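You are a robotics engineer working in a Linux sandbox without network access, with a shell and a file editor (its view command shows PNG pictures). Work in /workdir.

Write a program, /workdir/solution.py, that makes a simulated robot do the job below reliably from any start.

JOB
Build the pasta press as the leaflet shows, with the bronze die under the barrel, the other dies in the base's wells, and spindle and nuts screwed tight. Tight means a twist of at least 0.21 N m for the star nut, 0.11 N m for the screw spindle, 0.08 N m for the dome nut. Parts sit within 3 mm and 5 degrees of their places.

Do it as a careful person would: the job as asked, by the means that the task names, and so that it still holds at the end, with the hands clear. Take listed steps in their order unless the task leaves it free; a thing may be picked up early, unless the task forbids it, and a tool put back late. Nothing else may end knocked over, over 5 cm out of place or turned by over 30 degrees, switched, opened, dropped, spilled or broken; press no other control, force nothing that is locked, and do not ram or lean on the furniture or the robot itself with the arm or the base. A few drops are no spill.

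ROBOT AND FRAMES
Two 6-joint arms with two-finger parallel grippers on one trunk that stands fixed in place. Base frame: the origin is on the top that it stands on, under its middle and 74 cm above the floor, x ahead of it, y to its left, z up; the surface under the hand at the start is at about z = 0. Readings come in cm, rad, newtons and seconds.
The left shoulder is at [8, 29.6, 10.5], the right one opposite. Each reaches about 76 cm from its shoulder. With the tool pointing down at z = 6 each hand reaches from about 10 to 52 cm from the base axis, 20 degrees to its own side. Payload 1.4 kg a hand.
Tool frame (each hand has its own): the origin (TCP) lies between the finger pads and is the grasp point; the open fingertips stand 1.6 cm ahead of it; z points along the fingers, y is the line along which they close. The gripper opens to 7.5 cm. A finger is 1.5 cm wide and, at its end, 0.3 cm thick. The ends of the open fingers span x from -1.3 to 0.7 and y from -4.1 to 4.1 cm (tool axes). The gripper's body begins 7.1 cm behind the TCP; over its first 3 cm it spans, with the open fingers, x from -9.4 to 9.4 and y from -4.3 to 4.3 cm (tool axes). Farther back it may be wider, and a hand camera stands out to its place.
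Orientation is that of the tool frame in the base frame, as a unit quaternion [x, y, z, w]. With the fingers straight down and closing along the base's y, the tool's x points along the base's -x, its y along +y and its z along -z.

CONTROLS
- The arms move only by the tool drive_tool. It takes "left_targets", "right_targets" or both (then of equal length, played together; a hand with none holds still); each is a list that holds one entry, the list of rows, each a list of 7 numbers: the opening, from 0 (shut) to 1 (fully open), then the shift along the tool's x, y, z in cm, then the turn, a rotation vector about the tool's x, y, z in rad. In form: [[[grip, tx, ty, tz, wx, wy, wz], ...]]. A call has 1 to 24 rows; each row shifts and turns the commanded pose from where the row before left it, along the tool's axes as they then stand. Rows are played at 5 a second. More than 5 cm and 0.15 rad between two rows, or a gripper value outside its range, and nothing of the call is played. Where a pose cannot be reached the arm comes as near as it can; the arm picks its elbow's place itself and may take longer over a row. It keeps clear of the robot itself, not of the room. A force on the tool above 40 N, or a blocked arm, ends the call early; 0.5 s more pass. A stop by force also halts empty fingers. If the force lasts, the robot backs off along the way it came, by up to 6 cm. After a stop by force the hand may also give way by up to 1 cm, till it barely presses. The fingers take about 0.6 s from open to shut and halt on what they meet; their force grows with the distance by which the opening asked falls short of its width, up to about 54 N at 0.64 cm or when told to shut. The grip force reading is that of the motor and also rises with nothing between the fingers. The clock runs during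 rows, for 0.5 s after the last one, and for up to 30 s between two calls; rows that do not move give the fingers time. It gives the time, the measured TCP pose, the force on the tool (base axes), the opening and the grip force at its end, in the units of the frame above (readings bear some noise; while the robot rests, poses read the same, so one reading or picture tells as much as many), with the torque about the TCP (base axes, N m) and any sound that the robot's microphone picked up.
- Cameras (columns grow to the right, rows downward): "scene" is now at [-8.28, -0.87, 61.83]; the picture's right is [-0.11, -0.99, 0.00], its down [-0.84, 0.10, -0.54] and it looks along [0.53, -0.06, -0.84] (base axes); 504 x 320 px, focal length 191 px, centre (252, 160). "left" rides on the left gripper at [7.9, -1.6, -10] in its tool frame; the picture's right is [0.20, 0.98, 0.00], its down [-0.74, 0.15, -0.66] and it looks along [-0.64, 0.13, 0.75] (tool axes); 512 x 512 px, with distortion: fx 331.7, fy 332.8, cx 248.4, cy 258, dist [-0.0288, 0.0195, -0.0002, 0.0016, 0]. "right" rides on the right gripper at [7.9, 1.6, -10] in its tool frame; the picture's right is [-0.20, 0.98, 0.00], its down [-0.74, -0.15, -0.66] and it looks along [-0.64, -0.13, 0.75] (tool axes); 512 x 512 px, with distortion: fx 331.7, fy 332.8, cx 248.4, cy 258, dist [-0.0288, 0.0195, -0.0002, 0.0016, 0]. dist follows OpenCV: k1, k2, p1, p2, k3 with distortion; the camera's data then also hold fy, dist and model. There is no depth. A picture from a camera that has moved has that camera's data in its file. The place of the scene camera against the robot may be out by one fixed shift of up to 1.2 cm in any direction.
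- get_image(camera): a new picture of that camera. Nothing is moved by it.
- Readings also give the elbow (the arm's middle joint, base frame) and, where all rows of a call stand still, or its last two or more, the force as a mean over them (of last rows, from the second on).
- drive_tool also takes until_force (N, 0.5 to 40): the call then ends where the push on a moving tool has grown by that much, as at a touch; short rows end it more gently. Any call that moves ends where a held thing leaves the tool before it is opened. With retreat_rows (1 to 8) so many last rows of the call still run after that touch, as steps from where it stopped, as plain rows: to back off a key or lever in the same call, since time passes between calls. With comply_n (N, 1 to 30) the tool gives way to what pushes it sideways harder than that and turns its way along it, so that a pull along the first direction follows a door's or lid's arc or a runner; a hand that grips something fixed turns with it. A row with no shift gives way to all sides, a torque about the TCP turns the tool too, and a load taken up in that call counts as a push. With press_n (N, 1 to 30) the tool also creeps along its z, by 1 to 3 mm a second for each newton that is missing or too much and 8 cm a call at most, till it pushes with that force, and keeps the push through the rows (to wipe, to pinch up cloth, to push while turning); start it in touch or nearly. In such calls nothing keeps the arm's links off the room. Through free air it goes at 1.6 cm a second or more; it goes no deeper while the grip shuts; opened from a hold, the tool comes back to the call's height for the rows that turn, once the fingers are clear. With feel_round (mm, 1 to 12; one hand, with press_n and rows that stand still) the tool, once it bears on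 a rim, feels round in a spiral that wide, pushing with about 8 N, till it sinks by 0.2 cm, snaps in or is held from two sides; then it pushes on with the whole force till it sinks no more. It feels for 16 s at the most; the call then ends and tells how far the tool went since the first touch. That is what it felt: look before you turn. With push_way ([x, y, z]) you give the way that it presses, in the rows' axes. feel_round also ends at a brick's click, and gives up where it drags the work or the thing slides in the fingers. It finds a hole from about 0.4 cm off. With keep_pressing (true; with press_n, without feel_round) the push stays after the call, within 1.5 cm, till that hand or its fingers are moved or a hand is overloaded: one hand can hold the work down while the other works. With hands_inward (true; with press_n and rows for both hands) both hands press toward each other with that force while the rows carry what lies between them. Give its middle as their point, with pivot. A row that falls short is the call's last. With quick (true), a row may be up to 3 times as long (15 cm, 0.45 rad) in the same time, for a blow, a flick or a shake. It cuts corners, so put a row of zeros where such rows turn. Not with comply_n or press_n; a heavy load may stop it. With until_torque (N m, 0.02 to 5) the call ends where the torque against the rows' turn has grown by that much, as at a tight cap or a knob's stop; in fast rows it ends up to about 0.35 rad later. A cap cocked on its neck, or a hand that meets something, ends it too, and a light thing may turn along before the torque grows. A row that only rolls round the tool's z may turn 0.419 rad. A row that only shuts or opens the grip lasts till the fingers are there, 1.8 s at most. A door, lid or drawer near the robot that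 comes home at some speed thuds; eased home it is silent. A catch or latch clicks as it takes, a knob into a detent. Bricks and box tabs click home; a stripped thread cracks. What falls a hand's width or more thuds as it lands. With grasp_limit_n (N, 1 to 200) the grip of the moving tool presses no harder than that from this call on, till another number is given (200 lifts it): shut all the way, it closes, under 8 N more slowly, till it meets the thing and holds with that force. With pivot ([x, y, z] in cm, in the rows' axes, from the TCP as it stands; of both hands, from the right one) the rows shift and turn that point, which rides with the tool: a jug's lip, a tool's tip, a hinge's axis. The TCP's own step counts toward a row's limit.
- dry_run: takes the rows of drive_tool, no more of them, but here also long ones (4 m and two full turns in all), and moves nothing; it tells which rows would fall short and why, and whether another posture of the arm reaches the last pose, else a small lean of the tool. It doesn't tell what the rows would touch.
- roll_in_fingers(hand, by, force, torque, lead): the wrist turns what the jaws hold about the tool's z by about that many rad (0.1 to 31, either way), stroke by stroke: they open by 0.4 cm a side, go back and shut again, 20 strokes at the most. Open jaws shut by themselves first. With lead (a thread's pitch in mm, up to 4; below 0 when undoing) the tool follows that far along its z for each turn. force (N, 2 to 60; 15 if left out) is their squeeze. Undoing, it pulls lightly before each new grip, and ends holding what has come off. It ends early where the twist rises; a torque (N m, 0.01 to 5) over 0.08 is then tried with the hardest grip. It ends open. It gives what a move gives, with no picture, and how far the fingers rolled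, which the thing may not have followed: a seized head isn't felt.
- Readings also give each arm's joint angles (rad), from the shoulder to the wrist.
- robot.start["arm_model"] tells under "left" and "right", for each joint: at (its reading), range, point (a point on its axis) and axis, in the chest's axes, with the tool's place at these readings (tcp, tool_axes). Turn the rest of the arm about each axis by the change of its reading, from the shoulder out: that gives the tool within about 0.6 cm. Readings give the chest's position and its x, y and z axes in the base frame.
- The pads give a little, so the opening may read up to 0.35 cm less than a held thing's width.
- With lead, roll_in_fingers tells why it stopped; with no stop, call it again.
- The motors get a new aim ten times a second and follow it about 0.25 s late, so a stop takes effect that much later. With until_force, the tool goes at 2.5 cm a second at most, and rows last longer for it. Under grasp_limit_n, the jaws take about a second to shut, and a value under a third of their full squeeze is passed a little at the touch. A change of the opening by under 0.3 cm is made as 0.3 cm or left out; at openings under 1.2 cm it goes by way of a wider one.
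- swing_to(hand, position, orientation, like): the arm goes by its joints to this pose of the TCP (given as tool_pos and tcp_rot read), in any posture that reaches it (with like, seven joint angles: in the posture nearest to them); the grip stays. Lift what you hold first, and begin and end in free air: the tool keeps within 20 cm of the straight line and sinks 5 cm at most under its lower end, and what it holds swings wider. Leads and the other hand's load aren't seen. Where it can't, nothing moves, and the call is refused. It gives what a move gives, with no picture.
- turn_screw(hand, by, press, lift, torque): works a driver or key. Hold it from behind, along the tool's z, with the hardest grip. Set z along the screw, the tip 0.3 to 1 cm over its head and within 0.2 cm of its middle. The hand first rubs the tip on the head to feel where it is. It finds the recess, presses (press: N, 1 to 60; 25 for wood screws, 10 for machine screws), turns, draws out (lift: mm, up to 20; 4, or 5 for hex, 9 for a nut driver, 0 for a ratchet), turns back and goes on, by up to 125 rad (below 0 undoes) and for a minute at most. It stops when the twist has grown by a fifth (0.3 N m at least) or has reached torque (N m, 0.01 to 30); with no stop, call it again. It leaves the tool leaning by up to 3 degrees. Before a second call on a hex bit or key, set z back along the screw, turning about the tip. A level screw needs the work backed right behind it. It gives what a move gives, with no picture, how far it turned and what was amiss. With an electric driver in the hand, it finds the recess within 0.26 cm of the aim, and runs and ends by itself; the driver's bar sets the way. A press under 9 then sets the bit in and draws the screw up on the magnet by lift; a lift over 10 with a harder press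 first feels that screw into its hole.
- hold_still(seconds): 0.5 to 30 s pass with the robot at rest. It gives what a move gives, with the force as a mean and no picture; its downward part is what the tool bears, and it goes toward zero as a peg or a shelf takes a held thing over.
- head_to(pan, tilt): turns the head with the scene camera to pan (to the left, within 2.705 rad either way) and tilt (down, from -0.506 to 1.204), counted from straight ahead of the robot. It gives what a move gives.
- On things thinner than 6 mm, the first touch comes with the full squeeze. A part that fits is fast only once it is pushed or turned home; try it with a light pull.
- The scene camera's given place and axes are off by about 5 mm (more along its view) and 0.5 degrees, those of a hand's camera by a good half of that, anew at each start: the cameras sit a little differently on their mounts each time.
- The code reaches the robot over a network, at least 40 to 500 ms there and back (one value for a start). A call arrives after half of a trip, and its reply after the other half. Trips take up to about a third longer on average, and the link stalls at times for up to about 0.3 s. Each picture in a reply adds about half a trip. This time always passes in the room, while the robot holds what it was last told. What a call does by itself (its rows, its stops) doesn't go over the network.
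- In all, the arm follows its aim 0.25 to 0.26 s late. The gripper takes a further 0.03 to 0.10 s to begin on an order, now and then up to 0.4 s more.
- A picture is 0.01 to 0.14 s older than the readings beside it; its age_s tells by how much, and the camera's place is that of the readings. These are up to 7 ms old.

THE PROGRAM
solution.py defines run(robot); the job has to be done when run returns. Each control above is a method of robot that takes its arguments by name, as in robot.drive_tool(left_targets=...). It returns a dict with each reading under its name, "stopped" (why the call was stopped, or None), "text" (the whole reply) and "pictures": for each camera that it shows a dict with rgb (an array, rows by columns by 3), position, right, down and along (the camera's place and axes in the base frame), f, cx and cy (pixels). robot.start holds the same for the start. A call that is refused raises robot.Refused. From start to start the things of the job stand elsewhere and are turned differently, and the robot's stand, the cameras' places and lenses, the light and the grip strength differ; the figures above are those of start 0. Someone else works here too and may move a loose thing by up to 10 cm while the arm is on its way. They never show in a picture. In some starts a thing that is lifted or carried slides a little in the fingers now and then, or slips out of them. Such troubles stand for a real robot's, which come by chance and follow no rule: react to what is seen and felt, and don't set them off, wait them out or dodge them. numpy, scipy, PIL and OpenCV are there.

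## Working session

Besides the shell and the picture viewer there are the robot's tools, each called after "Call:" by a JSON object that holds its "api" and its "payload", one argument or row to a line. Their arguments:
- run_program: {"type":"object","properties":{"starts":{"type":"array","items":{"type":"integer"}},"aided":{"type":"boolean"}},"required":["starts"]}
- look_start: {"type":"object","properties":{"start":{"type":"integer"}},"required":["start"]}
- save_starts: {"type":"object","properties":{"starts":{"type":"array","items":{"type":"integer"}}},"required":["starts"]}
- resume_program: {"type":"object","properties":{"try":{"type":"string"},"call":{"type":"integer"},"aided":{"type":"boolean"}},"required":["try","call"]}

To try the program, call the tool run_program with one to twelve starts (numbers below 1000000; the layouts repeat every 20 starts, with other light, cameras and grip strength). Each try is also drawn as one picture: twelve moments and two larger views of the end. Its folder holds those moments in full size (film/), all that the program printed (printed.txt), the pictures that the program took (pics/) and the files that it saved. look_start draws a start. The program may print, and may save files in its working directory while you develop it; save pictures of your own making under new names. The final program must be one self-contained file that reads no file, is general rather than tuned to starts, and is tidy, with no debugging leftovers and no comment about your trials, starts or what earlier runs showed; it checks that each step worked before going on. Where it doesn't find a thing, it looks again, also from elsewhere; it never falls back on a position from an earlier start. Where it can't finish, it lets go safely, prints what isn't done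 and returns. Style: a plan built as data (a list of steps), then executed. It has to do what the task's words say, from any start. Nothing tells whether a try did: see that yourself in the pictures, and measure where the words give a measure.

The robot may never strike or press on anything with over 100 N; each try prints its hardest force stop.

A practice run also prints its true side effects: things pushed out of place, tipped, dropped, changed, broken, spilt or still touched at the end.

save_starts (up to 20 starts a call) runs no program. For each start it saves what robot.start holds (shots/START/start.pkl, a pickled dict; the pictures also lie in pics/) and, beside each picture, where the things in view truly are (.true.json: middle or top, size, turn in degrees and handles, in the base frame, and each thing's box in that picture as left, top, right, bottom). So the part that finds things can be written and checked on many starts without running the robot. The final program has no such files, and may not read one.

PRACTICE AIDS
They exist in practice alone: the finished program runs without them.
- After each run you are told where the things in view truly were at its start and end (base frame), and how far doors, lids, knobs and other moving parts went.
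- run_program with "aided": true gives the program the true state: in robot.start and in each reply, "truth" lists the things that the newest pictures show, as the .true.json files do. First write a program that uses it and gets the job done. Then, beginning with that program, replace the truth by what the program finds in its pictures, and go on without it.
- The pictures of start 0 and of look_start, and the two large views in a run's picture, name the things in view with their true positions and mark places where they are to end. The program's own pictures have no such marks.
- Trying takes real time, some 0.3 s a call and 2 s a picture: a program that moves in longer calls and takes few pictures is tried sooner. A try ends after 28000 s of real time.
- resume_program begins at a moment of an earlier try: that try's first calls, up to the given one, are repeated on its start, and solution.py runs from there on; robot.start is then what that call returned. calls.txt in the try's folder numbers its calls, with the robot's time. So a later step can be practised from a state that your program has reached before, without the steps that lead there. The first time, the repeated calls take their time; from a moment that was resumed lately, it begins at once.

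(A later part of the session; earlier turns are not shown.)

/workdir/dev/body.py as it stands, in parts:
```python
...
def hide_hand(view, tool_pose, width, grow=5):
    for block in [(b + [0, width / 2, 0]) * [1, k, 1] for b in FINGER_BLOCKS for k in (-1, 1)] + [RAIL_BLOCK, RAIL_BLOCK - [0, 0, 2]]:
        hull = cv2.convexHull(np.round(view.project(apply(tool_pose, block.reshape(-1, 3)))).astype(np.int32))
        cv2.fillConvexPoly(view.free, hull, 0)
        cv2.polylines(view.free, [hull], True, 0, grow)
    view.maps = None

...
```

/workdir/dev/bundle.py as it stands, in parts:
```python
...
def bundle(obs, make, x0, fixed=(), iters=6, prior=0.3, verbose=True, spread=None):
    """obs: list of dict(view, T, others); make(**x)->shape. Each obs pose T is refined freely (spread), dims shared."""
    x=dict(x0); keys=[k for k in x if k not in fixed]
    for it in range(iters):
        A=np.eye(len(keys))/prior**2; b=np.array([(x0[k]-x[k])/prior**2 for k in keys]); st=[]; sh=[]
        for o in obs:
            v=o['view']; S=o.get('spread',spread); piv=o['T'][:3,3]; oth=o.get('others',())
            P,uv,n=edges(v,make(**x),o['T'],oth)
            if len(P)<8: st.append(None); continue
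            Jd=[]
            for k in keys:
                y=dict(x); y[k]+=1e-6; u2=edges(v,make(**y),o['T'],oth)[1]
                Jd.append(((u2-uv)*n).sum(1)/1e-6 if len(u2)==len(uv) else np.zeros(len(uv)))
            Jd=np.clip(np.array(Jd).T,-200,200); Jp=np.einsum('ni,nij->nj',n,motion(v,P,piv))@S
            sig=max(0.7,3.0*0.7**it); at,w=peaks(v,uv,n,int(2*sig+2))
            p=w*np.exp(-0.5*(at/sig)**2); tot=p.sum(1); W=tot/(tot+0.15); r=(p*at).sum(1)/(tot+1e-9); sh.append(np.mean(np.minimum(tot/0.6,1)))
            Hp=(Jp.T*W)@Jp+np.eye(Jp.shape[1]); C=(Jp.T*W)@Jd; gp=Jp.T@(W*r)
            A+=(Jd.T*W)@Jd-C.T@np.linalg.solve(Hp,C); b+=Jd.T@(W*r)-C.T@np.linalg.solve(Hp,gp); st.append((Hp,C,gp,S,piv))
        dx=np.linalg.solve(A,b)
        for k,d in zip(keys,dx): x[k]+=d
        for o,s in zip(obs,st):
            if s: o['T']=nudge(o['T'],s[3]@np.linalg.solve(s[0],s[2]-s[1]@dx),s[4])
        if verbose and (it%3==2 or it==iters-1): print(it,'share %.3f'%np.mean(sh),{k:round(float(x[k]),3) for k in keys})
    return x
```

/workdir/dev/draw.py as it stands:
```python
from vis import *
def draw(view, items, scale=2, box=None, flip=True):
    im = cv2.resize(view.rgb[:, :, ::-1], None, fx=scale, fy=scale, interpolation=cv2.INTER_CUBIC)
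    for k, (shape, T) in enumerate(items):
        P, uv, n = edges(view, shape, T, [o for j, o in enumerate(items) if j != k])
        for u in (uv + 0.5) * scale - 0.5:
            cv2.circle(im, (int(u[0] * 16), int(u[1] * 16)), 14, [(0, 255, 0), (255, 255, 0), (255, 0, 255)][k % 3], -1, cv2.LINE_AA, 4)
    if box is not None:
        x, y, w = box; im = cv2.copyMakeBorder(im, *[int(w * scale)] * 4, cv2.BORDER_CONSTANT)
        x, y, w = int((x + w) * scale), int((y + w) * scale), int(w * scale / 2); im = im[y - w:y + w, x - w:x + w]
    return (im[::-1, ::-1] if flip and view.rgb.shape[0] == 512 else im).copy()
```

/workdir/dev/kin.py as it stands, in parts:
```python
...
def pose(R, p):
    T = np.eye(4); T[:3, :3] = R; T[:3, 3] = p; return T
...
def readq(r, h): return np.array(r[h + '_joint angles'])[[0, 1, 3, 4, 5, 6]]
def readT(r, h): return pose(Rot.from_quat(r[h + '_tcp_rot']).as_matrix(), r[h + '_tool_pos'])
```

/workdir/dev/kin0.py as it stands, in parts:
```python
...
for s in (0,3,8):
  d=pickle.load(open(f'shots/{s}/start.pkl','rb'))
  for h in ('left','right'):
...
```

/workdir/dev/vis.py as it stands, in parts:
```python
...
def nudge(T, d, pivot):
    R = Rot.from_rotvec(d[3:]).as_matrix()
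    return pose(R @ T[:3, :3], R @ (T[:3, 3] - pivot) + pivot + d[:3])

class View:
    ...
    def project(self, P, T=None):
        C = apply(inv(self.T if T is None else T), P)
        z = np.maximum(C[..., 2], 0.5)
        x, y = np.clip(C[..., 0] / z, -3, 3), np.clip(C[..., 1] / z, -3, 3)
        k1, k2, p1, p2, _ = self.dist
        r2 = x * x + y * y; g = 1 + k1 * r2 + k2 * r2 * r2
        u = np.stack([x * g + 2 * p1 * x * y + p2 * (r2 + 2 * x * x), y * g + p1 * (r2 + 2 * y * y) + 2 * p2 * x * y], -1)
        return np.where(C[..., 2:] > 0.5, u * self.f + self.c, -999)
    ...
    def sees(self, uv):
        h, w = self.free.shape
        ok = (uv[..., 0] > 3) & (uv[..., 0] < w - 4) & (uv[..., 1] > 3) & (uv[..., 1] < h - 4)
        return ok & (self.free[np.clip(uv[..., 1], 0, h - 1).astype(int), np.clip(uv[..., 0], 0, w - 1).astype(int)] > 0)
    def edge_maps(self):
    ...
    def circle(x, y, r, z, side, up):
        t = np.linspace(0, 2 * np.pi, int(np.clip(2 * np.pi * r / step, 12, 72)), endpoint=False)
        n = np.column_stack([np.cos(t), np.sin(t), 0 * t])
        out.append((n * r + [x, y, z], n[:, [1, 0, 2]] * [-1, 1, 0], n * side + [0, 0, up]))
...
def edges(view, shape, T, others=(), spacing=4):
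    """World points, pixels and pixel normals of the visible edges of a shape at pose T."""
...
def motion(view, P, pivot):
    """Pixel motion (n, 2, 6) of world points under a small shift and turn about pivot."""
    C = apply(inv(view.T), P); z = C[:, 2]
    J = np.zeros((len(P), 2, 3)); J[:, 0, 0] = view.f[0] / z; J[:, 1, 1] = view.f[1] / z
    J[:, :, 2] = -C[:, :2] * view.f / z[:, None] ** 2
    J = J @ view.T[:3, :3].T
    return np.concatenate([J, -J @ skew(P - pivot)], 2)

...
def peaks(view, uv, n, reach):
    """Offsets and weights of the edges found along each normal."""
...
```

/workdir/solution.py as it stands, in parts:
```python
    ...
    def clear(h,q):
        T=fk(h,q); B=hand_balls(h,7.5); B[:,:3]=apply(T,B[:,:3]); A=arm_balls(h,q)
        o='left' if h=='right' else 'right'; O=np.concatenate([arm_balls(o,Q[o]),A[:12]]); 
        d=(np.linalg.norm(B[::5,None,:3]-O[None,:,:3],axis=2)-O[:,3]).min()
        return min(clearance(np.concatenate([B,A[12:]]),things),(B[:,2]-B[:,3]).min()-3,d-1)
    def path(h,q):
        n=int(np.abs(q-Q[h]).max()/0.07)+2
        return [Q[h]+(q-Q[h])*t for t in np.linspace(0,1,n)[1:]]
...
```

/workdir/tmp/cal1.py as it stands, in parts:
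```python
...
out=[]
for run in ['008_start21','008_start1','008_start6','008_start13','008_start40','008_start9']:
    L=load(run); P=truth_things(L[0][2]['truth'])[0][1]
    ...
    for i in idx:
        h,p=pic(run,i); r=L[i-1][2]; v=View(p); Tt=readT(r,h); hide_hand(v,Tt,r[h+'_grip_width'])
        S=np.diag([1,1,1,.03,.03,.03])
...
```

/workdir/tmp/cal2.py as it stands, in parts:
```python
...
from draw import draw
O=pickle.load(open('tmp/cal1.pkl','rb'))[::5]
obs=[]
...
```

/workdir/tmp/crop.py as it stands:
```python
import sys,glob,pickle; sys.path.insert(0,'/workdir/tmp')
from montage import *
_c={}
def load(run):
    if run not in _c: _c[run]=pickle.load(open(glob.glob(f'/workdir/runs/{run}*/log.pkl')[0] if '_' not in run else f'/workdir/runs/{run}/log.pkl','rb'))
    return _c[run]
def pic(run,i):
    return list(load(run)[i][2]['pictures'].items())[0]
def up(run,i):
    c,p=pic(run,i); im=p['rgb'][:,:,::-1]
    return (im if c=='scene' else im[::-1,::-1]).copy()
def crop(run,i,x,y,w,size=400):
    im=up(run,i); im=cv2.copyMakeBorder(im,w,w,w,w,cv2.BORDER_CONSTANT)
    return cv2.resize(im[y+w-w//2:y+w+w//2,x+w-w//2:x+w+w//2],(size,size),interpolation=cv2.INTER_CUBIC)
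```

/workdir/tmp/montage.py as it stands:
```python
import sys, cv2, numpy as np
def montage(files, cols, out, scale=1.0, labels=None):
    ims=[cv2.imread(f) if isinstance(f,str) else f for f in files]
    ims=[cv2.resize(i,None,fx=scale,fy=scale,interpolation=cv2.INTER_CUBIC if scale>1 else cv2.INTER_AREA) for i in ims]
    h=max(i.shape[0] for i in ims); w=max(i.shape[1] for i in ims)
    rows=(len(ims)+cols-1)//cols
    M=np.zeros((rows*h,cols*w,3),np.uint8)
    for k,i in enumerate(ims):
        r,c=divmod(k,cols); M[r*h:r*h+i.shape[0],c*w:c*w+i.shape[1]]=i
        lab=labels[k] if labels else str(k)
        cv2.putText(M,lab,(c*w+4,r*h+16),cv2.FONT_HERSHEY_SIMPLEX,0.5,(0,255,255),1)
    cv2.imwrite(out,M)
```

```bash
cd /workdir && cat > tmp/t.py <<'E'
import sys; sys.path[:0]=['/workdir/dev','/workdir/tmp']
from crop import *
idx=[i for i,l in enumerate(load('005_start21')) if l[0]=='get_image']; print(idx)
ims=[up('005_start21',i) for i in idx]+[up('008_start1',43)]
montage(ims,5,'tmp/m0.png',0.75,[str(i) for i in idx]+['x'])
E
python3 tmp/t.py
```

```text
[3, 5, 8, 10, 13, 16, 18, 20, 22, 25, 29, 31, 34, 37, 39, 41, 43, 46, 48, 50]
```

View /workdir/tmp/m0.png

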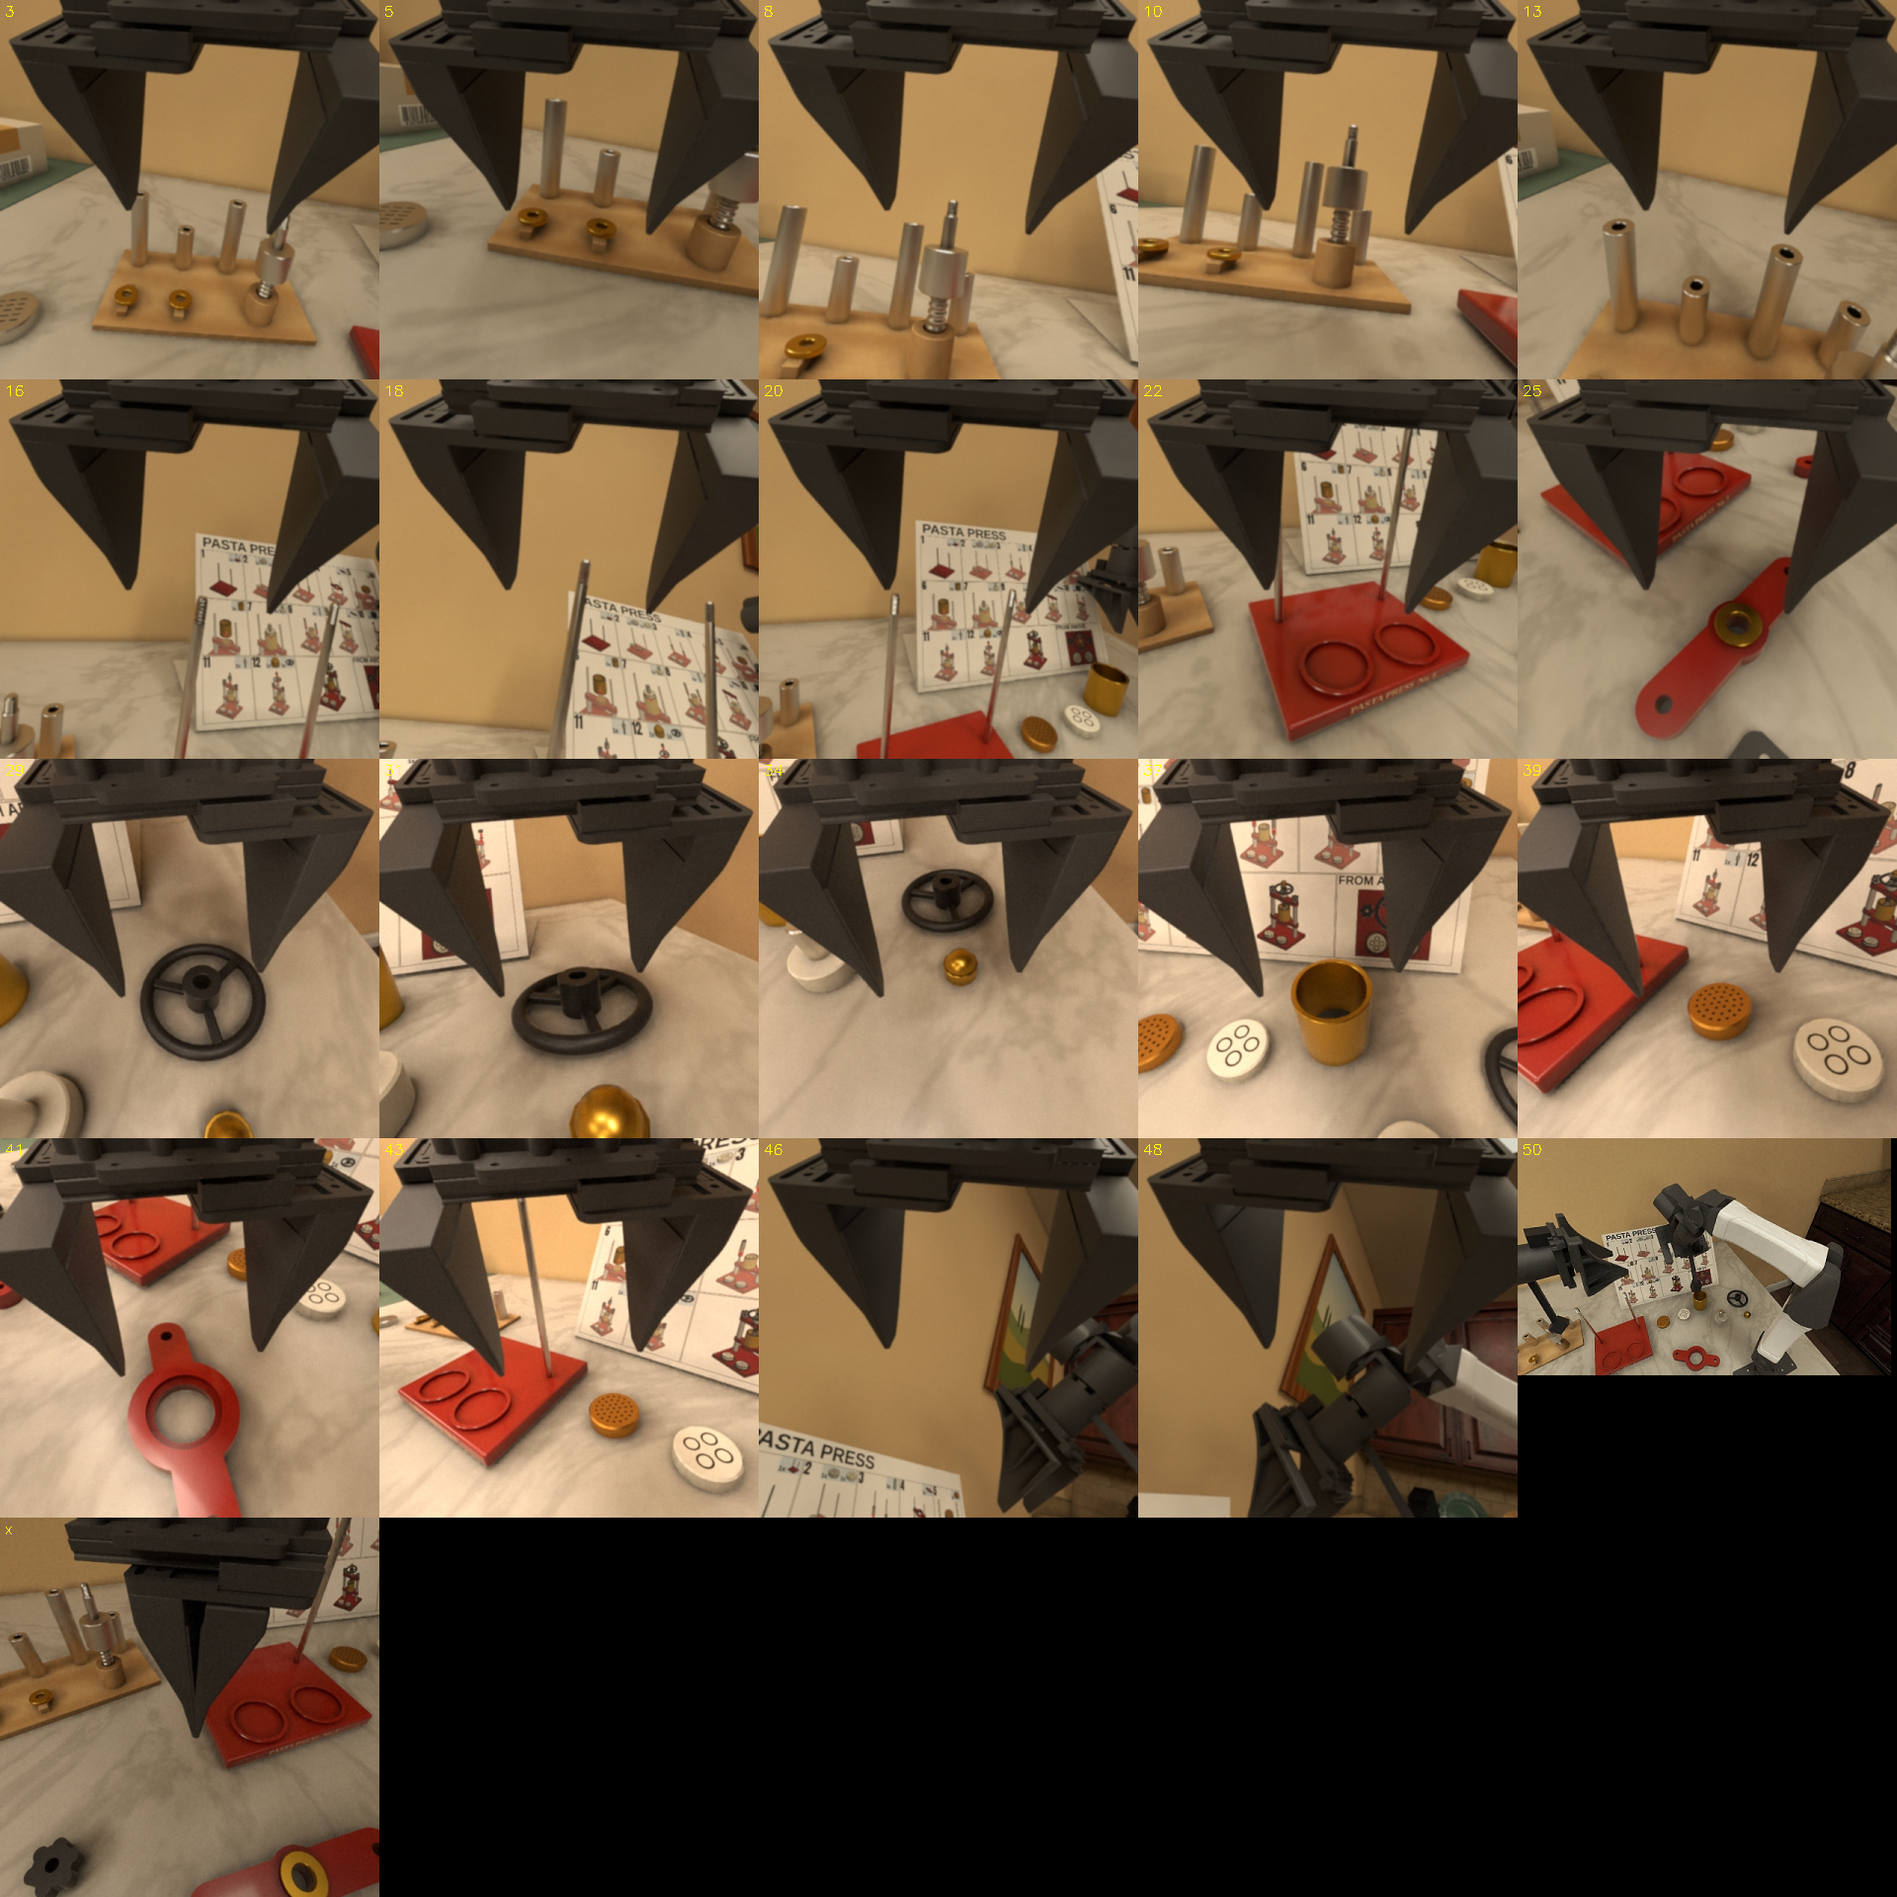

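```bash
cd /workdir && cat > dev/shapes1.py <<'E'
from body import *
def C(x,y,r,z0,z1,b=0): return ('cyl',x,y,r,b,z0,z1)
PAR={}
def part(**x):
    def deco(f): PAR[f.__name__]=(f,x); return f
    return deco
@part(t=1.5,xf=-7.7,xb=7.7,hy=8.5,rx_=3.25,ry_=6.25,wx=-4.3,wy=3.65,ro=2.95,ri=2.5,wz=0.4,rr=0.4,top=21.6,z0=0.0)
def press(t,xf,xb,hy,rx_,ry_,wx,wy,ro,ri,wz,rr,top,z0):
    return [('box',(xf+xb)/2,0,(xb-xf)/2,hy,z0,t)]+[C(rx_,s*ry_,rr,t,top) for s in(-1,1)]+[('torus',wx,s*wy,ro,ri,t,t+wz) for s in (-1,1)]
@part(xf=-9.5,xb=2.5,yl=11.2,yr=-11.2,t=0.8,sr=1.6,sz=3.8,bx=1.6,by=0.45,bz=1.6,bc=-6.2,z0=0.0)
def rack(xf,xb,yl,yr,t,sr,sz,bx,by,bz,bc,z0):
    return [('box',(xf+xb)/2,(yl+yr)/2,(xb-xf)/2,(yl-yr)/2,z0,t),C(-6.5,-5.5,sr,t,sz)]+[('box',bc,y,bx,by,t,bz) for y in (8.25,2.75)]
@part(r=1.0,b=0.48,z0=0.0,z1=5.5)
def short(r,b,z0,z1): return [C(0,0,r,z0,z1,b)]
@part(r=1.0,b=0.48,z0=0.0,z1=9.5)
def long(r,b,z0,z1): return [C(0,0,r,z0,z1,b)]
@part(r=1.2,b=0.48,z0=0.0,z1=0.4)
def washer(r,b,z0,z1): return [C(0,0,r,z0,z1,b)]
@part(r=2.4,z0=0.0,z1=1.4)
def bronze(r,z0,z1): return [C(0,0,r,z0,z1)]
@part(r=2.4,z0=0.0,z1=1.4)
def white(r,z0,z1): return [C(0,0,r,z0,z1)]
@part(r=2.4,z0=0.0,z1=1.4)
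def steel(r,z0,z1): return [C(0,0,r,z0,z1)]
@part(r=2.85,b=2.5,z0=0.0,z1=6.2)
def barrel(r,b,z0,z1): return [C(0,0,r,z0,z1,b)]
@part(r=2.4,z0=0.0,z1=1.5,s=0.95,z2=5.0)
def piston(r,z0,z1,s,z2): return [C(0,0,r,z0,z1),C(0,0,s,z1,z2)]
@part(ro=4.5,ri=3.5,h=1.0,hub=1.2,z1=2.4,b=0.5)
def wheel(ro,ri,h,hub,z1,b): return [('torus',0,0,ro,ri,0,h),C(0,0,hub,0,z1,b)]
@part(r=1.27,z1=1.0,d=1.15,z2=2.0)
def dome(r,z1,d,z2): return [C(0,0,r,0,z1),('dome',0,0,d,0,z1,z2)]
@part(ro=3.55,cb=2.5,b=2.05,zc=0.7,z1=1.4,w=1.5,e=6.2,hr=0.48,z0=0.0)
def plate(ro,cb,b,zc,z1,w,e,hr,z0):
    return [C(0,0,ro,z0,zc,b),C(0,0,ro,zc,z1,cb)]+[x for s in(-1,1) for x in (('box',0,s*(e+3)/2,w,(e-3)/2,z0,z1),C(0,s*e,w,z0,z1),('hole',0,s*e,hr,0,z0,z1))]
@part(ro=1.95,br=1.5,b=0.7,z1=1.6,z2=2.1,w=1.5,e=6.2,hr=0.48,z0=0.0)
def cross(ro,br,b,z1,z2,w,e,hr,z0):
    return [C(0,0,ro,z0,z1),C(0,0,br,z1,z2,b),('box',0,0,w,e,z0,z1)]+[x for s in(-1,1) for x in (C(0,s*e,w,z0,z1),('hole',0,s*e,hr,0,z0,z1))]
@part(rt=0.65,z1=5.2,rc=1.6,z2=8.2,rs=0.45,z3=10.6,rp=0.35,z4=11.9)
def spindle(rt,z1,rc,z2,rs,z3,rp,z4): return [C(0,0,rt,0,z1),C(0,0,rc,z1,z2),C(0,0,rs,z2,z3),C(0,0,rp,z3,z4)]
@part(rc=1.3,lr=0.5,ld=1.15,z1=0.8,z2=2.0,rb=0.9,b=0.42)
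def star(rc,lr,ld,z1,z2,rb,b): return [C(0,0,rb,0,z1),C(0,0,rc,z1,z2,b)]+[C(ld*np.sin(k*np.pi/3),ld*np.cos(k*np.pi/3),lr,z1,z2) for k in range(6)]
KIND={'press base':'press','short pillar':'short','long pillar':'long','brass washer':'washer','die plate':'plate','crosshead bar':'cross','bronze die':'bronze','white die':'white','steel die':'steel','brass barrel':'barrel','nylon piston':'piston','hand wheel':'wheel','star nut':'star','screw spindle':'spindle','dome nut':'dome'}
def scene_of(truth):
    out=[(KIND[t['name']],pose(rz(np.radians(t['yaw']+90)),[*t['centre'][:2],t['foot_top_z'][0]])) for t in truth if t['name'] in KIND]
    pil=[T for k,T in out if k in('short','long')]
    if len(pil)==4:
        p=np.array([T[:2,3] for T in pil]); d=np.linalg.svd(p-p.mean(0))[2][0]; d*=np.sign(d@pil[0][:2,1])
        out.append(('rack',pose(rz(np.arctan2(-d[0],d[1])),[*p.mean(0),0])))
    return out
def all_truth(L):
    seen={}
    for l in L:
        for t in l[2].get('truth',[]): seen[(t['name'],tuple(t['centre']))]=t
    return list(seen.values())
E
cat > tmp/cal3.py <<'E'
import sys; sys.path[:0]=['/workdir/dev','/workdir/tmp']
from crop import *
import crop as cr
from shapes1 import *
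from draw import draw
X={k:dict(v[1]) for k,v in PAR.items()}
def shp(k,x=None): return PAR[k][0](**(x or X[k]))
O=pickle.load(open('tmp/cal1.pkl','rb'))
obs=[]
GAM=float(sys.argv[1])
def mk(run,i,cam=None):
    if run not in cr._c: cr._c.clear()
    L=load(run); h,p=pic(run,i); j=max(k for k in range(i) if L[k][0]!='get_image'); r=L[j][2]
    v=View(p); v.img=cv2.GaussianBlur(((p['rgb']/255.)**GAM*255).astype(np.float32),(0,0),0.7); hide_hand(v,readT(r,h),r[h+'_grip_width']); v.edge_maps()
    sc=scene_of(all_truth(L)); o=dict(view=v,scene=sc,run=run,i=i,h=h,cam0=v.T.copy(),Tt=readT(r,h),q=readq(r,h))
    if cam is not None: v.T=cam
    v.maps=1
    return o
for o in O[::4]:
    if o['run'] in('008_start6','008_start13','008_start9','008_start21','008_start1','008_start40'): obs.append(mk(o['run'],o['i'],o['cam']))
print(len(obs),[(o['run'],len(o['scene'])) for o in obs[::11]])
pickle.dump([(o['run'],o['i']) for o in obs],open('tmp/x.pkl','wb'))
keys=[(k,p) for k in X for p in X[k]]; ix={kp:i for i,kp in enumerate(keys)}; x0=np.array([X[k][p] for k,p in keys])
S=np.diag([1,1,1,.03,.03,.03])
for it in range(9):
    A=np.eye(len(keys))/0.2**2; b=(x0-np.array([X[k][p] for k,p in keys]))/0.2**2; st=[]; sh={}
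    sig=max(0.7,3.5*0.7**it)
    for o in obs:
        v=o['view']; piv=v.T[:3,3]; rowsJ=[]; items=[(shp(k),T) for k,T in o['scene']]
        for m,(k,T) in enumerate(o['scene']):
            if not v.sees(v.project(T[None,:3,3]))[0] and k not in('press','rack'): continue
            oth=[it_ for j,it_ in enumerate(items) if j!=m and np.linalg.norm(it_[1][:3,3]-T[:3,3])<16]
            P,uv,n=edges(v,items[m][0],T,oth)
            if len(P)<8: continue
            Jd=np.zeros((len(P),len(keys)))
            if it>1:
                Pa,ua,na=edges(v,items[m][0],T); sel=np.array([np.argmin(np.abs(Pa-p).sum(1)) for p in P])
                for p in X[k]:
                    y=dict(X[k]); y[p]+=1e-6; u2=edges(v,shp(k,y),T)[1]
                    if len(u2)==len(ua): Jd[:,ix[k,p]]=np.clip(((u2-ua)*na).sum(1)[sel]/1e-6,-200,200)
            at,w=peaks(v,uv,n,int(2*sig+2)); p=w*np.exp(-0.5*(at/sig)**2); tot=p.sum(1); sh.setdefault(k,[]).append(np.mean(np.minimum(tot/0.6,1)))
            rowsJ.append((Jd,-np.einsum('ni,nij->nj',n,motion(v,P,piv))@S,tot/(tot+0.15),(p*at).sum(1)/(tot+1e-9)))
        Jd,Jp,W,r=(np.concatenate(c) for c in zip(*rowsJ))
        Hp=(Jp.T*W)@Jp+np.eye(6); Cc=(Jp.T*W)@Jd; gp=Jp.T@(W*r)
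        A+=(Jd.T*W)@Jd-Cc.T@np.linalg.solve(Hp,Cc); b+=Jd.T@(W*r)-Cc.T@np.linalg.solve(Hp,gp); st.append((Hp,Cc,gp,piv))
    dx=np.linalg.solve(A,b)
    for (k,p),d in zip(keys,dx): X[k][p]+=d
    for o,s in zip(obs,st): o['view'].T=nudge(o['view'].T,S@np.linalg.solve(s[0],s[2]-s[1]@dx),s[3])
for k in X: print(k,'%.2f'%np.mean(sh.get(k,[0])),len(sh.get(k,[])),{p:round(float(x),2) for p,x in X[k].items()})
ims=[draw(o['view'],[(shp(k),T) for k,T in o['scene']],1.9) for o in obs[3:50:13]]
montage(ims,2,'tmp/m%d.png'%(GAM>1))
E
(OMP_NUM_THREADS=1 python3 tmp/cal3.py 1 > tmp/o1.txt &  OMP_NUM_THREADS=1 python3 tmp/cal3.py 2.2 > tmp/o2.txt; wait); cat tmp/o1.txt tmp/o2.txt
```

```text
55 [('008_start21', 18), ('008_start1', 18), ('008_start6', 20), ('008_start13', 19), ('008_start40', 17)]
press 0.74 55 {'t': 1.61, 'xf': -7.77, 'xb': 7.63, 'hy': 8.42, 'rx_': 3.02, 'ry_': 6.21, 'wx': -4.47, 'wy': 3.62, 'ro': 2.86, 'ri': 2.54, 'wz': 0.24, 'rr': 0.37, 'top': 21.5, 'z0': 0.04}
rack 0.74 55 {'xf': -9.19, 'xb': 2.18, 'yl': 10.5, 'yr': -11.05, 't': 0.8, 'sr': 1.45, 'sz': 3.73, 'bx': 1.72, 'by': 0.48, 'bz': 1.47, 'bc': -6.25, 'z0': 0.12}
short 0.75 69 {'r': 0.97, 'b': 0.43, 'z0': -0.0, 'z1': 5.43}
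long 0.76 64 {'r': 0.97, 'b': 0.41, 'z0': 0.0, 'z1': 9.42}
washer 0.68 66 {'r': 1.13, 'b': 0.46, 'z0': 0.02, 'z1': 0.36}
bronze 0.82 41 {'r': 2.37, 'z0': 0.03, 'z1': 1.19}
white 0.82 22 {'r': 2.4, 'z0': -0.12, 'z1': 1.21}
steel 0.80 20 {'r': 2.34, 'z0': -0.03, 'z1': 1.3}
barrel 0.84 17 {'r': 2.76, 'b': 2.38, 'z0': -0.05, 'z1': 6.11}
piston 0.80 9 {'r': 2.39, 'z0': -0.06, 'z1': 1.87, 's': 0.81, 'z2': 4.98}
wheel 0.81 9 {'ro': 4.39, 'ri': 3.48, 'h': 0.85, 'hub': 1.13, 'z1': 2.5, 'b': 0.23}
dome 0.95 2 {'r': 1.23, 'z1': 1.16, 'd': 1.15, 'z2': 2.09}
plate 0.85 11 {'ro': 3.56, 'cb': 2.46, 'b': 2.0, 'zc': 0.83, 'z1': 1.33, 'w': 1.48, 'e': 6.18, 'hr': 0.43, 'z0': -0.05}
cross 0.81 25 {'ro': 1.98, 'br': 1.47, 'b': 0.75, 'z1': 1.51, 'z2': 2.0, 'w': 1.5, 'e': 6.15, 'hr': 0.43, 'z0': -0.06}
spindle 0.73 35 {'rt': 0.59, 'z1': 5.5, 'rc': 1.58, 'z2': 8.33, 'rs': 0.46, 'z3': 10.57, 'rp': 0.31, 'z4': 11.8}
star 0.75 29 {'rc': 1.33, 'lr': 0.56, 'ld': 1.09, 'z1': 0.67, 'z2': 1.92, 'rb': 0.85, 'b': 0.41}
55 [('008_start21', 18), ('008_start1', 18), ('008_start6', 20), ('008_start13', 19), ('008_start40', 17)]
press 0.73 55 {'t': 1.67, 'xf': -7.72, 'xb': 7.66, 'hy': 8.43, 'rx_': 3.04, 'ry_': 6.22, 'wx': -4.5, 'wy': 3.62, 'ro': 2.87, 'ri': 2.55, 'wz': 0.28, 'rr': 0.39, 'top': 21.55, 'z0': -0.07}
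rack 0.71 55 {'xf': -9.2, 'xb': 2.19, 'yl': 10.62, 'yr': -11.09, 't': 0.86, 'sr': 1.47, 'sz': 3.81, 'bx': 1.76, 'by': 0.49, 'bz': 1.59, 'bc': -6.25, 'z0': 0.15}
short 0.71 69 {'r': 0.99, 'b': 0.43, 'z0': -0.0, 'z1': 5.55}
long 0.75 64 {'r': 0.99, 'b': 0.41, 'z0': 0.0, 'z1': 9.5}
washer 0.62 66 {'r': 1.14, 'b': 0.47, 'z0': 0.17, 'z1': 0.48}
bronze 0.77 41 {'r': 2.37, 'z0': 0.04, 'z1': 1.28}
white 0.80 22 {'r': 2.38, 'z0': -0.11, 'z1': 1.25}
steel 0.81 20 {'r': 2.35, 'z0': 0.01, 'z1': 1.37}
barrel 0.85 17 {'r': 2.8, 'b': 2.51, 'z0': -0.04, 'z1': 6.18}
piston 0.79 9 {'r': 2.37, 'z0': -0.04, 'z1': 1.91, 's': 0.84, 'z2': 5.02}
wheel 0.69 9 {'ro': 4.48, 'ri': 3.44, 'h': 0.94, 'hub': 1.19, 'z1': 2.7, 'b': 0.23}
dome 0.96 2 {'r': 1.24, 'z1': 1.22, 'd': 1.18, 'z2': 2.14}
plate 0.78 12 {'ro': 3.59, 'cb': 2.46, 'b': 1.96, 'zc': 0.85, 'z1': 1.38, 'w': 1.51, 'e': 6.18, 'hr': 0.46, 'z0': -0.02}
cross 0.76 25 {'ro': 1.99, 'br': 1.46, 'b': 0.77, 'z1': 1.57, 'z2': 2.06, 'w': 1.51, 'e': 6.15, 'hr': 0.46, 'z0': -0.04}
spindle 0.72 35 {'rt': 0.58, 'z1': 5.55, 'rc': 1.59, 'z2': 8.38, 'rs': 0.48, 'z3': 10.65, 'rp': 0.3, 'z4': 11.85}
star 0.64 29 {'rc': 1.33, 'lr': 0.53, 'ld': 1.14, 'z1': 0.66, 'z2': 2.01, 'rb': 0.93, 'b': 0.44}
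```

View /workdir/tmp/m1.png

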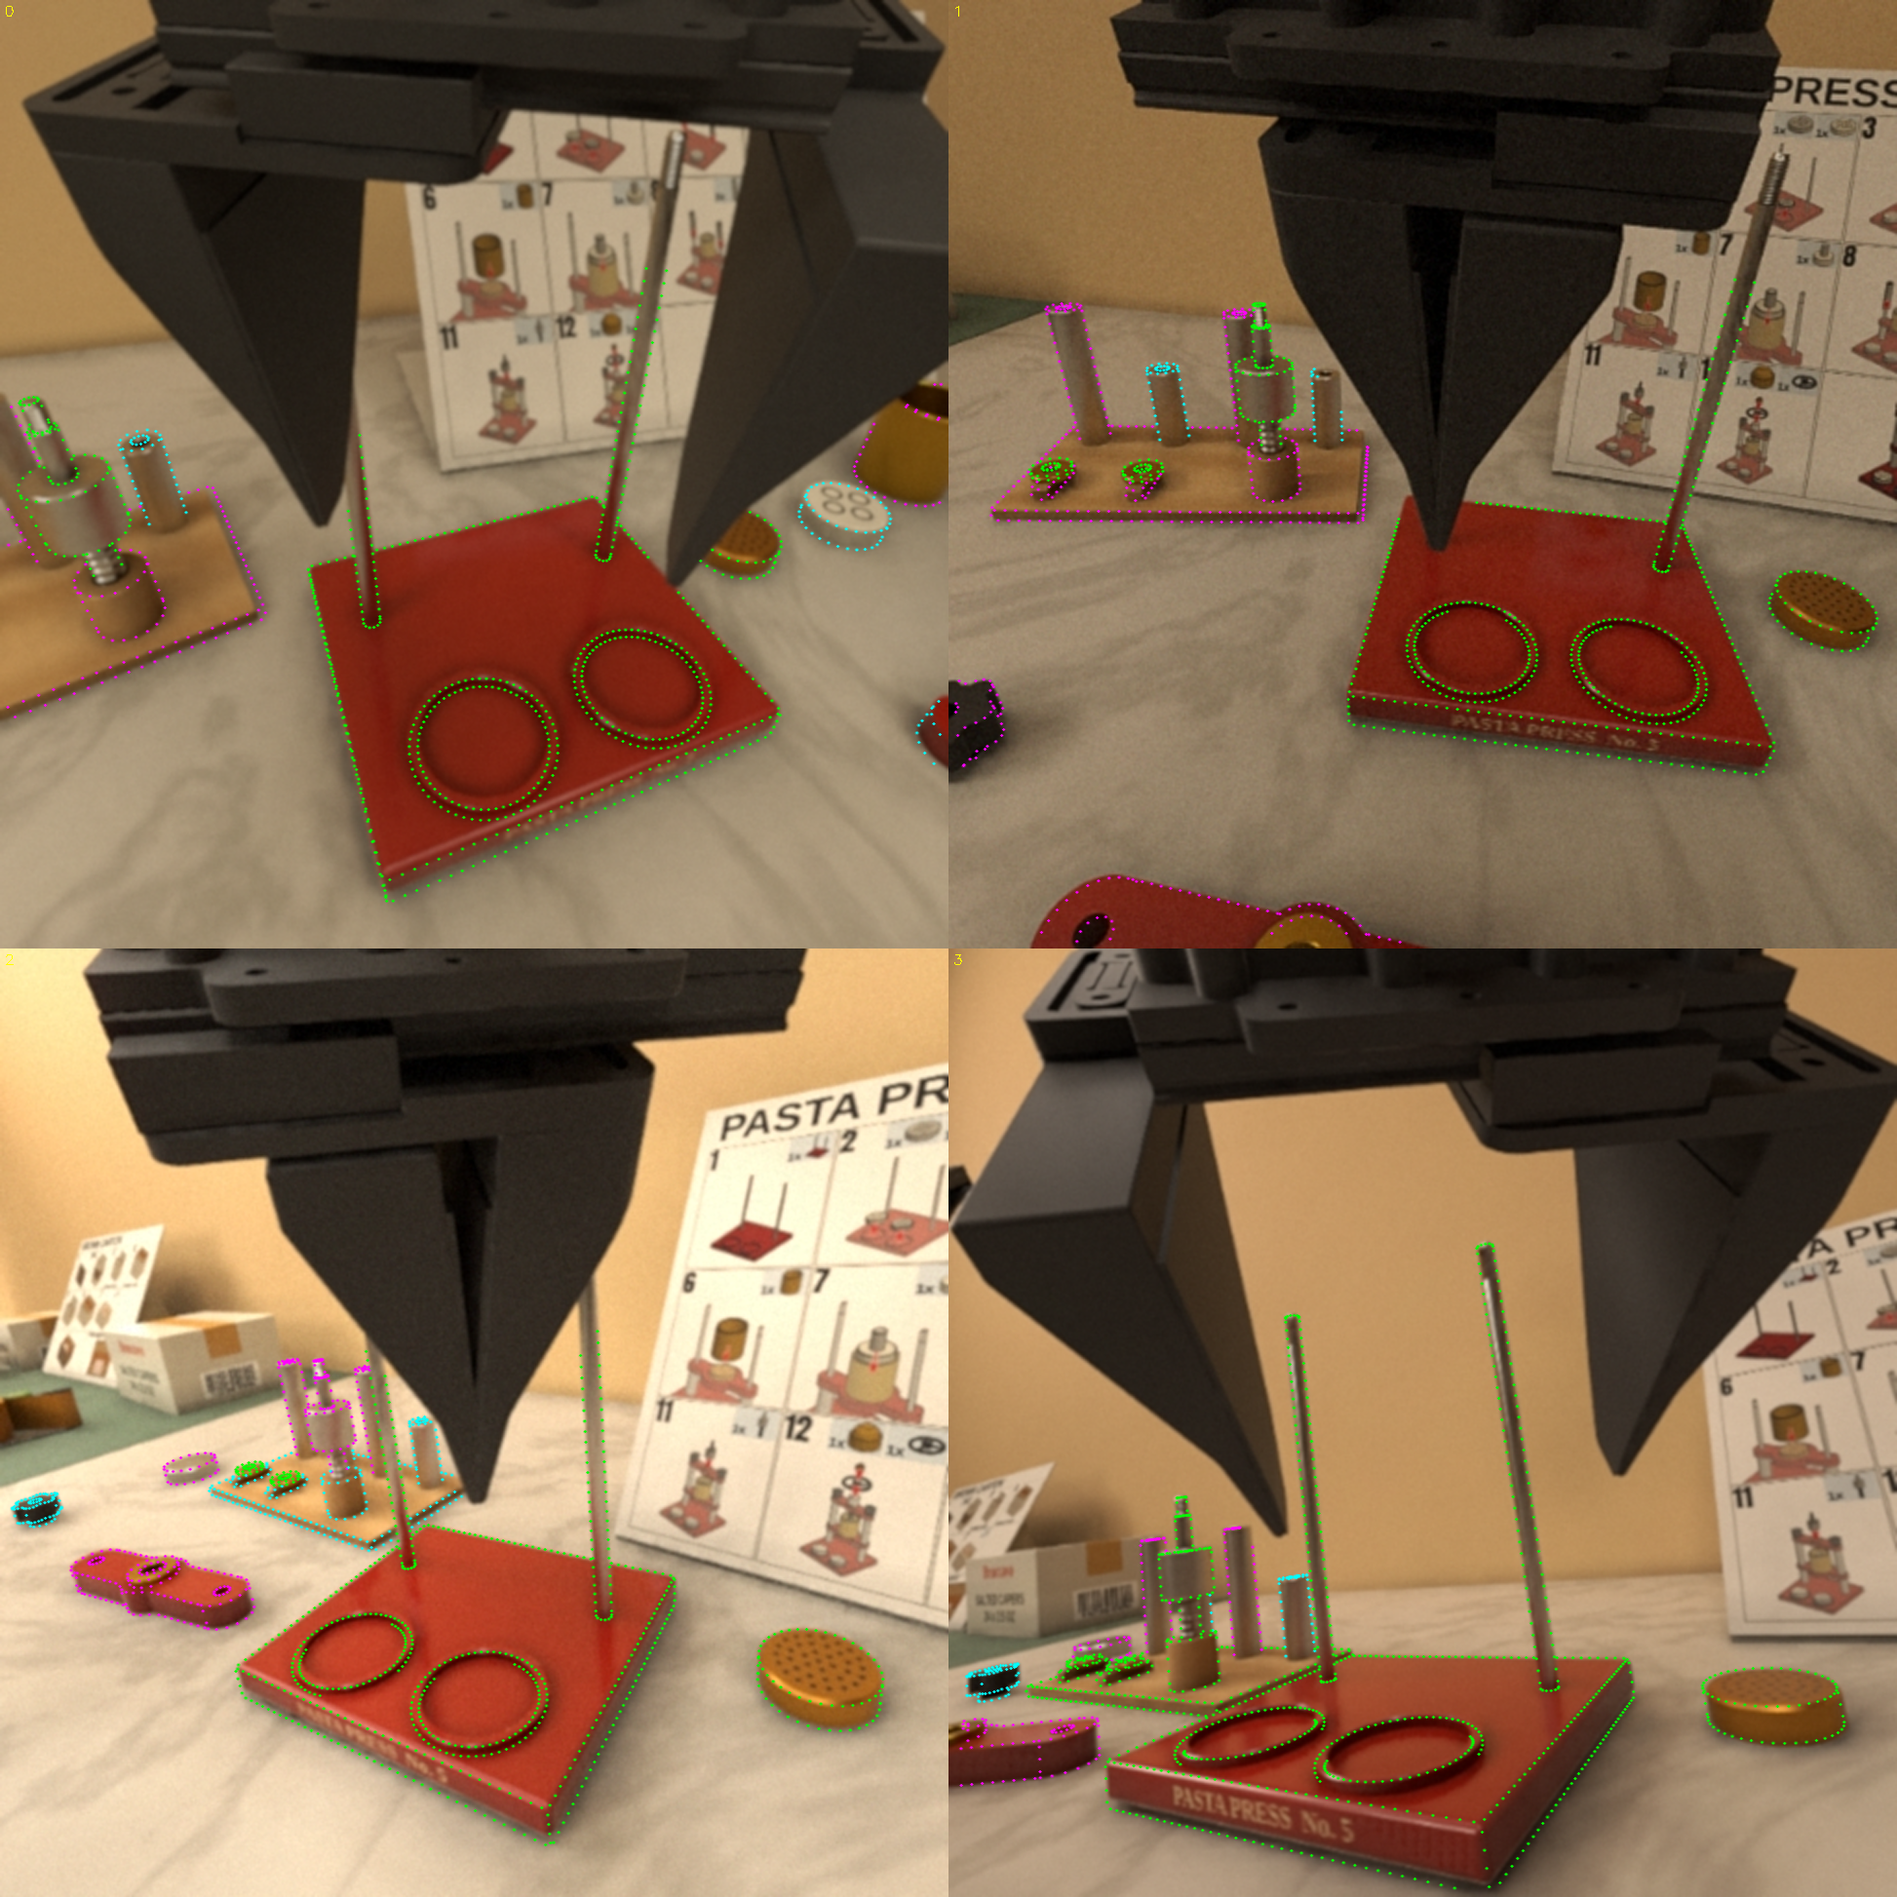

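```bash
cd /workdir && cat > tmp/cal4.py <<'E'
import sys; sys.path[:0]=['/workdir/dev','/workdir/tmp']
from crop import *
import crop as cr
from shapes1 import *
from scipy.optimize import least_squares
obs=[]
def add(key,h,p,r):
    v=View(p); v.img=cv2.GaussianBlur(((p['rgb']/255.)**2.2*255).astype(np.float32),(0,0),0.7); v.floor=6; v.maps=1
    v.T=inv(readT(r,h))@v.T; obs.append((key,h,v,r[h+'_grip_width']))
for run in ['008_start21','008_start1','008_start6','008_start13','008_start40','008_start9']:
    L=load(run); n={}
    for i,l in enumerate(L):
        if l[0]=='get_image' and l[1]['camera']!='scene' and i>10:
            h,p=pic(run,i); r=L[i-1][2]; w=r[h+'_grip_width']; k=(h,w>3)
            if 0.1<w<7.4: continue
            n[k]=n.get(k,0)+1
            if n[k]<=2: add((run,h),h,p,r)
    cr._c.clear()
for s in range(20):
    r=pickle.load(open(f'shots/{s}/start.pkl','rb'))
    for h in SIDE: add((s,h),h,r['pictures'][h],r)
print(len(obs)); print({h:np.round(np.mean([v.T for k,hh,v,w in obs if hh==h],0),3) for h in SIDE}, sorted({round(o[3],2) for o in obs}))
names='t0 t1 t2 zk xb0 xb1 xb2 zt xa0 xa1 xa2'.split(); x0=np.array([.3,.75,2.5,-1,-.9,-2.8,-6.8,1.6,.3,.3,.3])
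def pts(x,w):
    t0,t1,t2,zk,xb0,xb1,xb2,zt,xa0,xa1,xa2=x
    segs=[((xa0,t0,zt),(xa1,t1,zk),10),((xa1,t1,zk),(xa2,t2,-4.9),12),((xa0,0,zt),(xa0,t0,zt),0)]
    if w>3: segs+=[((xb0,0,zt),(xb1,0,zk),10),((xb1,0,zk),(xb2,0,-4.9),10)]
    P=[];D=[]
    for s in(-1,1):
        for a,b,n in segs:
            a=(np.array(a)+[0,w/2,0])*[1,s,1]; b=(np.array(b)+[0,w/2,0])*[1,s,1]; t=np.linspace(.12,.88,n)[:,None] if n else np.array([[.35],[.5],[.65]])
            P.append(a+t*(b-a)); D.append(np.tile(b-a,(len(t),1)))
    return np.concatenate(P),np.concatenate(D)
keys=sorted({o[0] for o in obs},key=str); Z={k:np.zeros(6) for k in keys}; S=np.array([.2,.2,.2,.005,.005,.005]); x=x0.copy()
def proj(x,z,v,w):
    P,D=pts(x,w); T=nudge(v.T,z*S,v.T[:3,3]); uv=v.project(P,T); t=v.project(P+1e-3*D,T)-uv; t/=np.linalg.norm(t,axis=1)[:,None]
    return uv,t[:,::-1]*[-1,1]
for it,sig in enumerate([9,7,5,4,3,2,1.5,1,1,.7,.7,.7]):
    N=len(x)+6*len(keys); A=np.eye(N); b=np.concatenate([(x0-x)/.3**2]+[-Z[k] for k in keys]); A[:len(x),:len(x)]/=.3**2; res=[]
    for k,h,v,w in obs:
        uv,n=proj(x,Z[k],v,w); J=np.zeros((len(uv),N)); j0=len(x)+6*keys.index(k)
        for j in range(len(x)): J[:,j]=((proj(x+1e-5*np.eye(len(x))[j],Z[k],v,w)[0]-uv)*n).sum(1)/1e-5
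        for j in range(6): J[:,j0+j]=((proj(x,Z[k]+1e-5*np.eye(6)[j],v,w)[0]-uv)*n).sum(1)/1e-5
        at,ww=peaks(v,uv,n,int(2*sig+2)); p=ww**2*np.exp(-.5*(at/sig)**2); tot=p.sum(1); W=tot/(tot+.15)/max(sig,1)**2; r=(p*at).sum(1)/(tot+1e-9)
        A+=(J.T*W)@J; b+=J.T@(W*r); res.append(np.sqrt((W*r*r).sum()/W.sum()))
    d=np.linalg.solve(A,b); x+=d[:len(x)]
    for i,k in enumerate(keys): Z[k]+=d[len(x)+6*i:len(x)+6*i+6]
print(dict(zip(names,x.round(3))),np.mean(res),np.max(res))
for h in SIDE:
    M=np.array([Z[k]*S for k in keys if k[1]==h]); print(h,M.mean(0).round(3),M.std(0).round(3))
for k in keys:
    if isinstance(k[0],str) or k[0] in (1,6,9,13): print(k,(Z[k]*S).round(3))
pickle.dump({k:Z[k]*S for k in keys},open('tmp/camtool.pkl','wb'))
ims=[]
for k,h,v,w in obs[0:8:2]+obs[-40::13]:
    im=cv2.resize(v.rgb[:,:,::-1],None,fx=2,fy=2,interpolation=cv2.INTER_CUBIC)
    for u in (proj(x,Z[k],v,w)[0]+.5)*2-.5: cv2.circle(im,(int(u[0]*16),int(u[1]*16)),20,(0,255,0),-1,cv2.LINE_AA,4)
    ims.append(im[::-1,::-1][200:720,30:990].copy())
montage(ims,2,'tmp/m0.png')
E
time python3 tmp/cal4.py
```

```text
80
{'left': array([[  0.202,  -0.739,  -0.643,   7.846],
       [  0.979,   0.153,   0.133,  -1.617],
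       [ -0.   ,  -0.656,   0.754, -10.061],
       [  0.   ,   0.   ,   0.   ,   1.   ]]), 'right': array([[ -0.203,  -0.738,  -0.643,   7.848],
       [  0.979,  -0.153,  -0.133,   1.573],
       [ -0.   ,  -0.657,   0.754, -10.088],
       [  0.   ,   0.   ,   0.   ,   1.   ]])} [0.0, 7.45, 7.48, 7.49, 7.5, 7.51]
{'t0': np.float64(0.19), 't1': np.float64(0.632), 't2': np.float64(1.989), 'zk': np.float64(-1.506), 'xb0': np.float64(-0.839), 'xb1': np.float64(-2.857), 'xb2': np.float64(-4.938), 'zt': np.float64(1.224), 'xa0': np.float64(0.775), 'xa1': np.float64(0.83), 'xa2': np.float64(0.892)} 0.5242235833373206 1.1778670165708156
left [ 0.006  0.038 -0.     0.005  0.    -0.003] [0.269 0.132 0.344 0.002 0.002 0.004]
right [-0.068 -0.064  0.04  -0.004 -0.     0.003] [0.265 0.229 0.322 0.003 0.003 0.004]
('008_start1', 'left') [ 0.39   0.224 -0.137  0.004  0.002  0.01 ]
('008_start1', 'right') [ 0.323 -0.208 -0.489 -0.006  0.008 -0.003]
('008_start13', 'left') [-0.066 -0.037  0.226  0.001  0.005 -0.007]
('008_start13', 'right') [ 0.281  0.495 -0.121 -0.003 -0.004  0.016]
('008_start21', 'left') [ 0.153  0.23   0.255  0.006 -0.005  0.007]
('008_start21', 'right') [ 0.029 -0.073 -0.041 -0.001  0.003 -0.   ]
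('008_start40', 'right') [-0.377 -0.151  0.038 -0.003  0.002  0.009]
('008_start6', 'left') [ 0.478 -0.194 -0.894  0.003  0.003 -0.009]
('008_start6', 'right') [ 0.009 -0.4    0.338 -0.009  0.    -0.007]
('008_start9', 'left') [-0.306  0.156  0.439  0.007  0.005 -0.012]
(1, 'left') [ 0.366  0.104 -0.016  0.001  0.001 -0.002]
(1, 'right') [ 0.421 -0.131 -0.36  -0.002  0.002  0.006]
(13, 'left') [-0.039  0.038  0.338  0.002  0.001 -0.004]
(13, 'right') [ 0.235  0.216  0.05  -0.002 -0.005  0.002]
(6, 'left') [ 0.489 -0.143 -0.69   0.004 -0.001 -0.004]
(6, 'right') [ 0.059 -0.353  0.326 -0.005 -0.001  0.002]
(9, 'left') [-0.359  0.08   0.527  0.005  0.001 -0.004]
(9, 'right') [-0.32  -0.162 -0.177 -0.003 -0.006  0.004]
real	0m16.750s
user	0m26.406s
sys	0m2.456s
```

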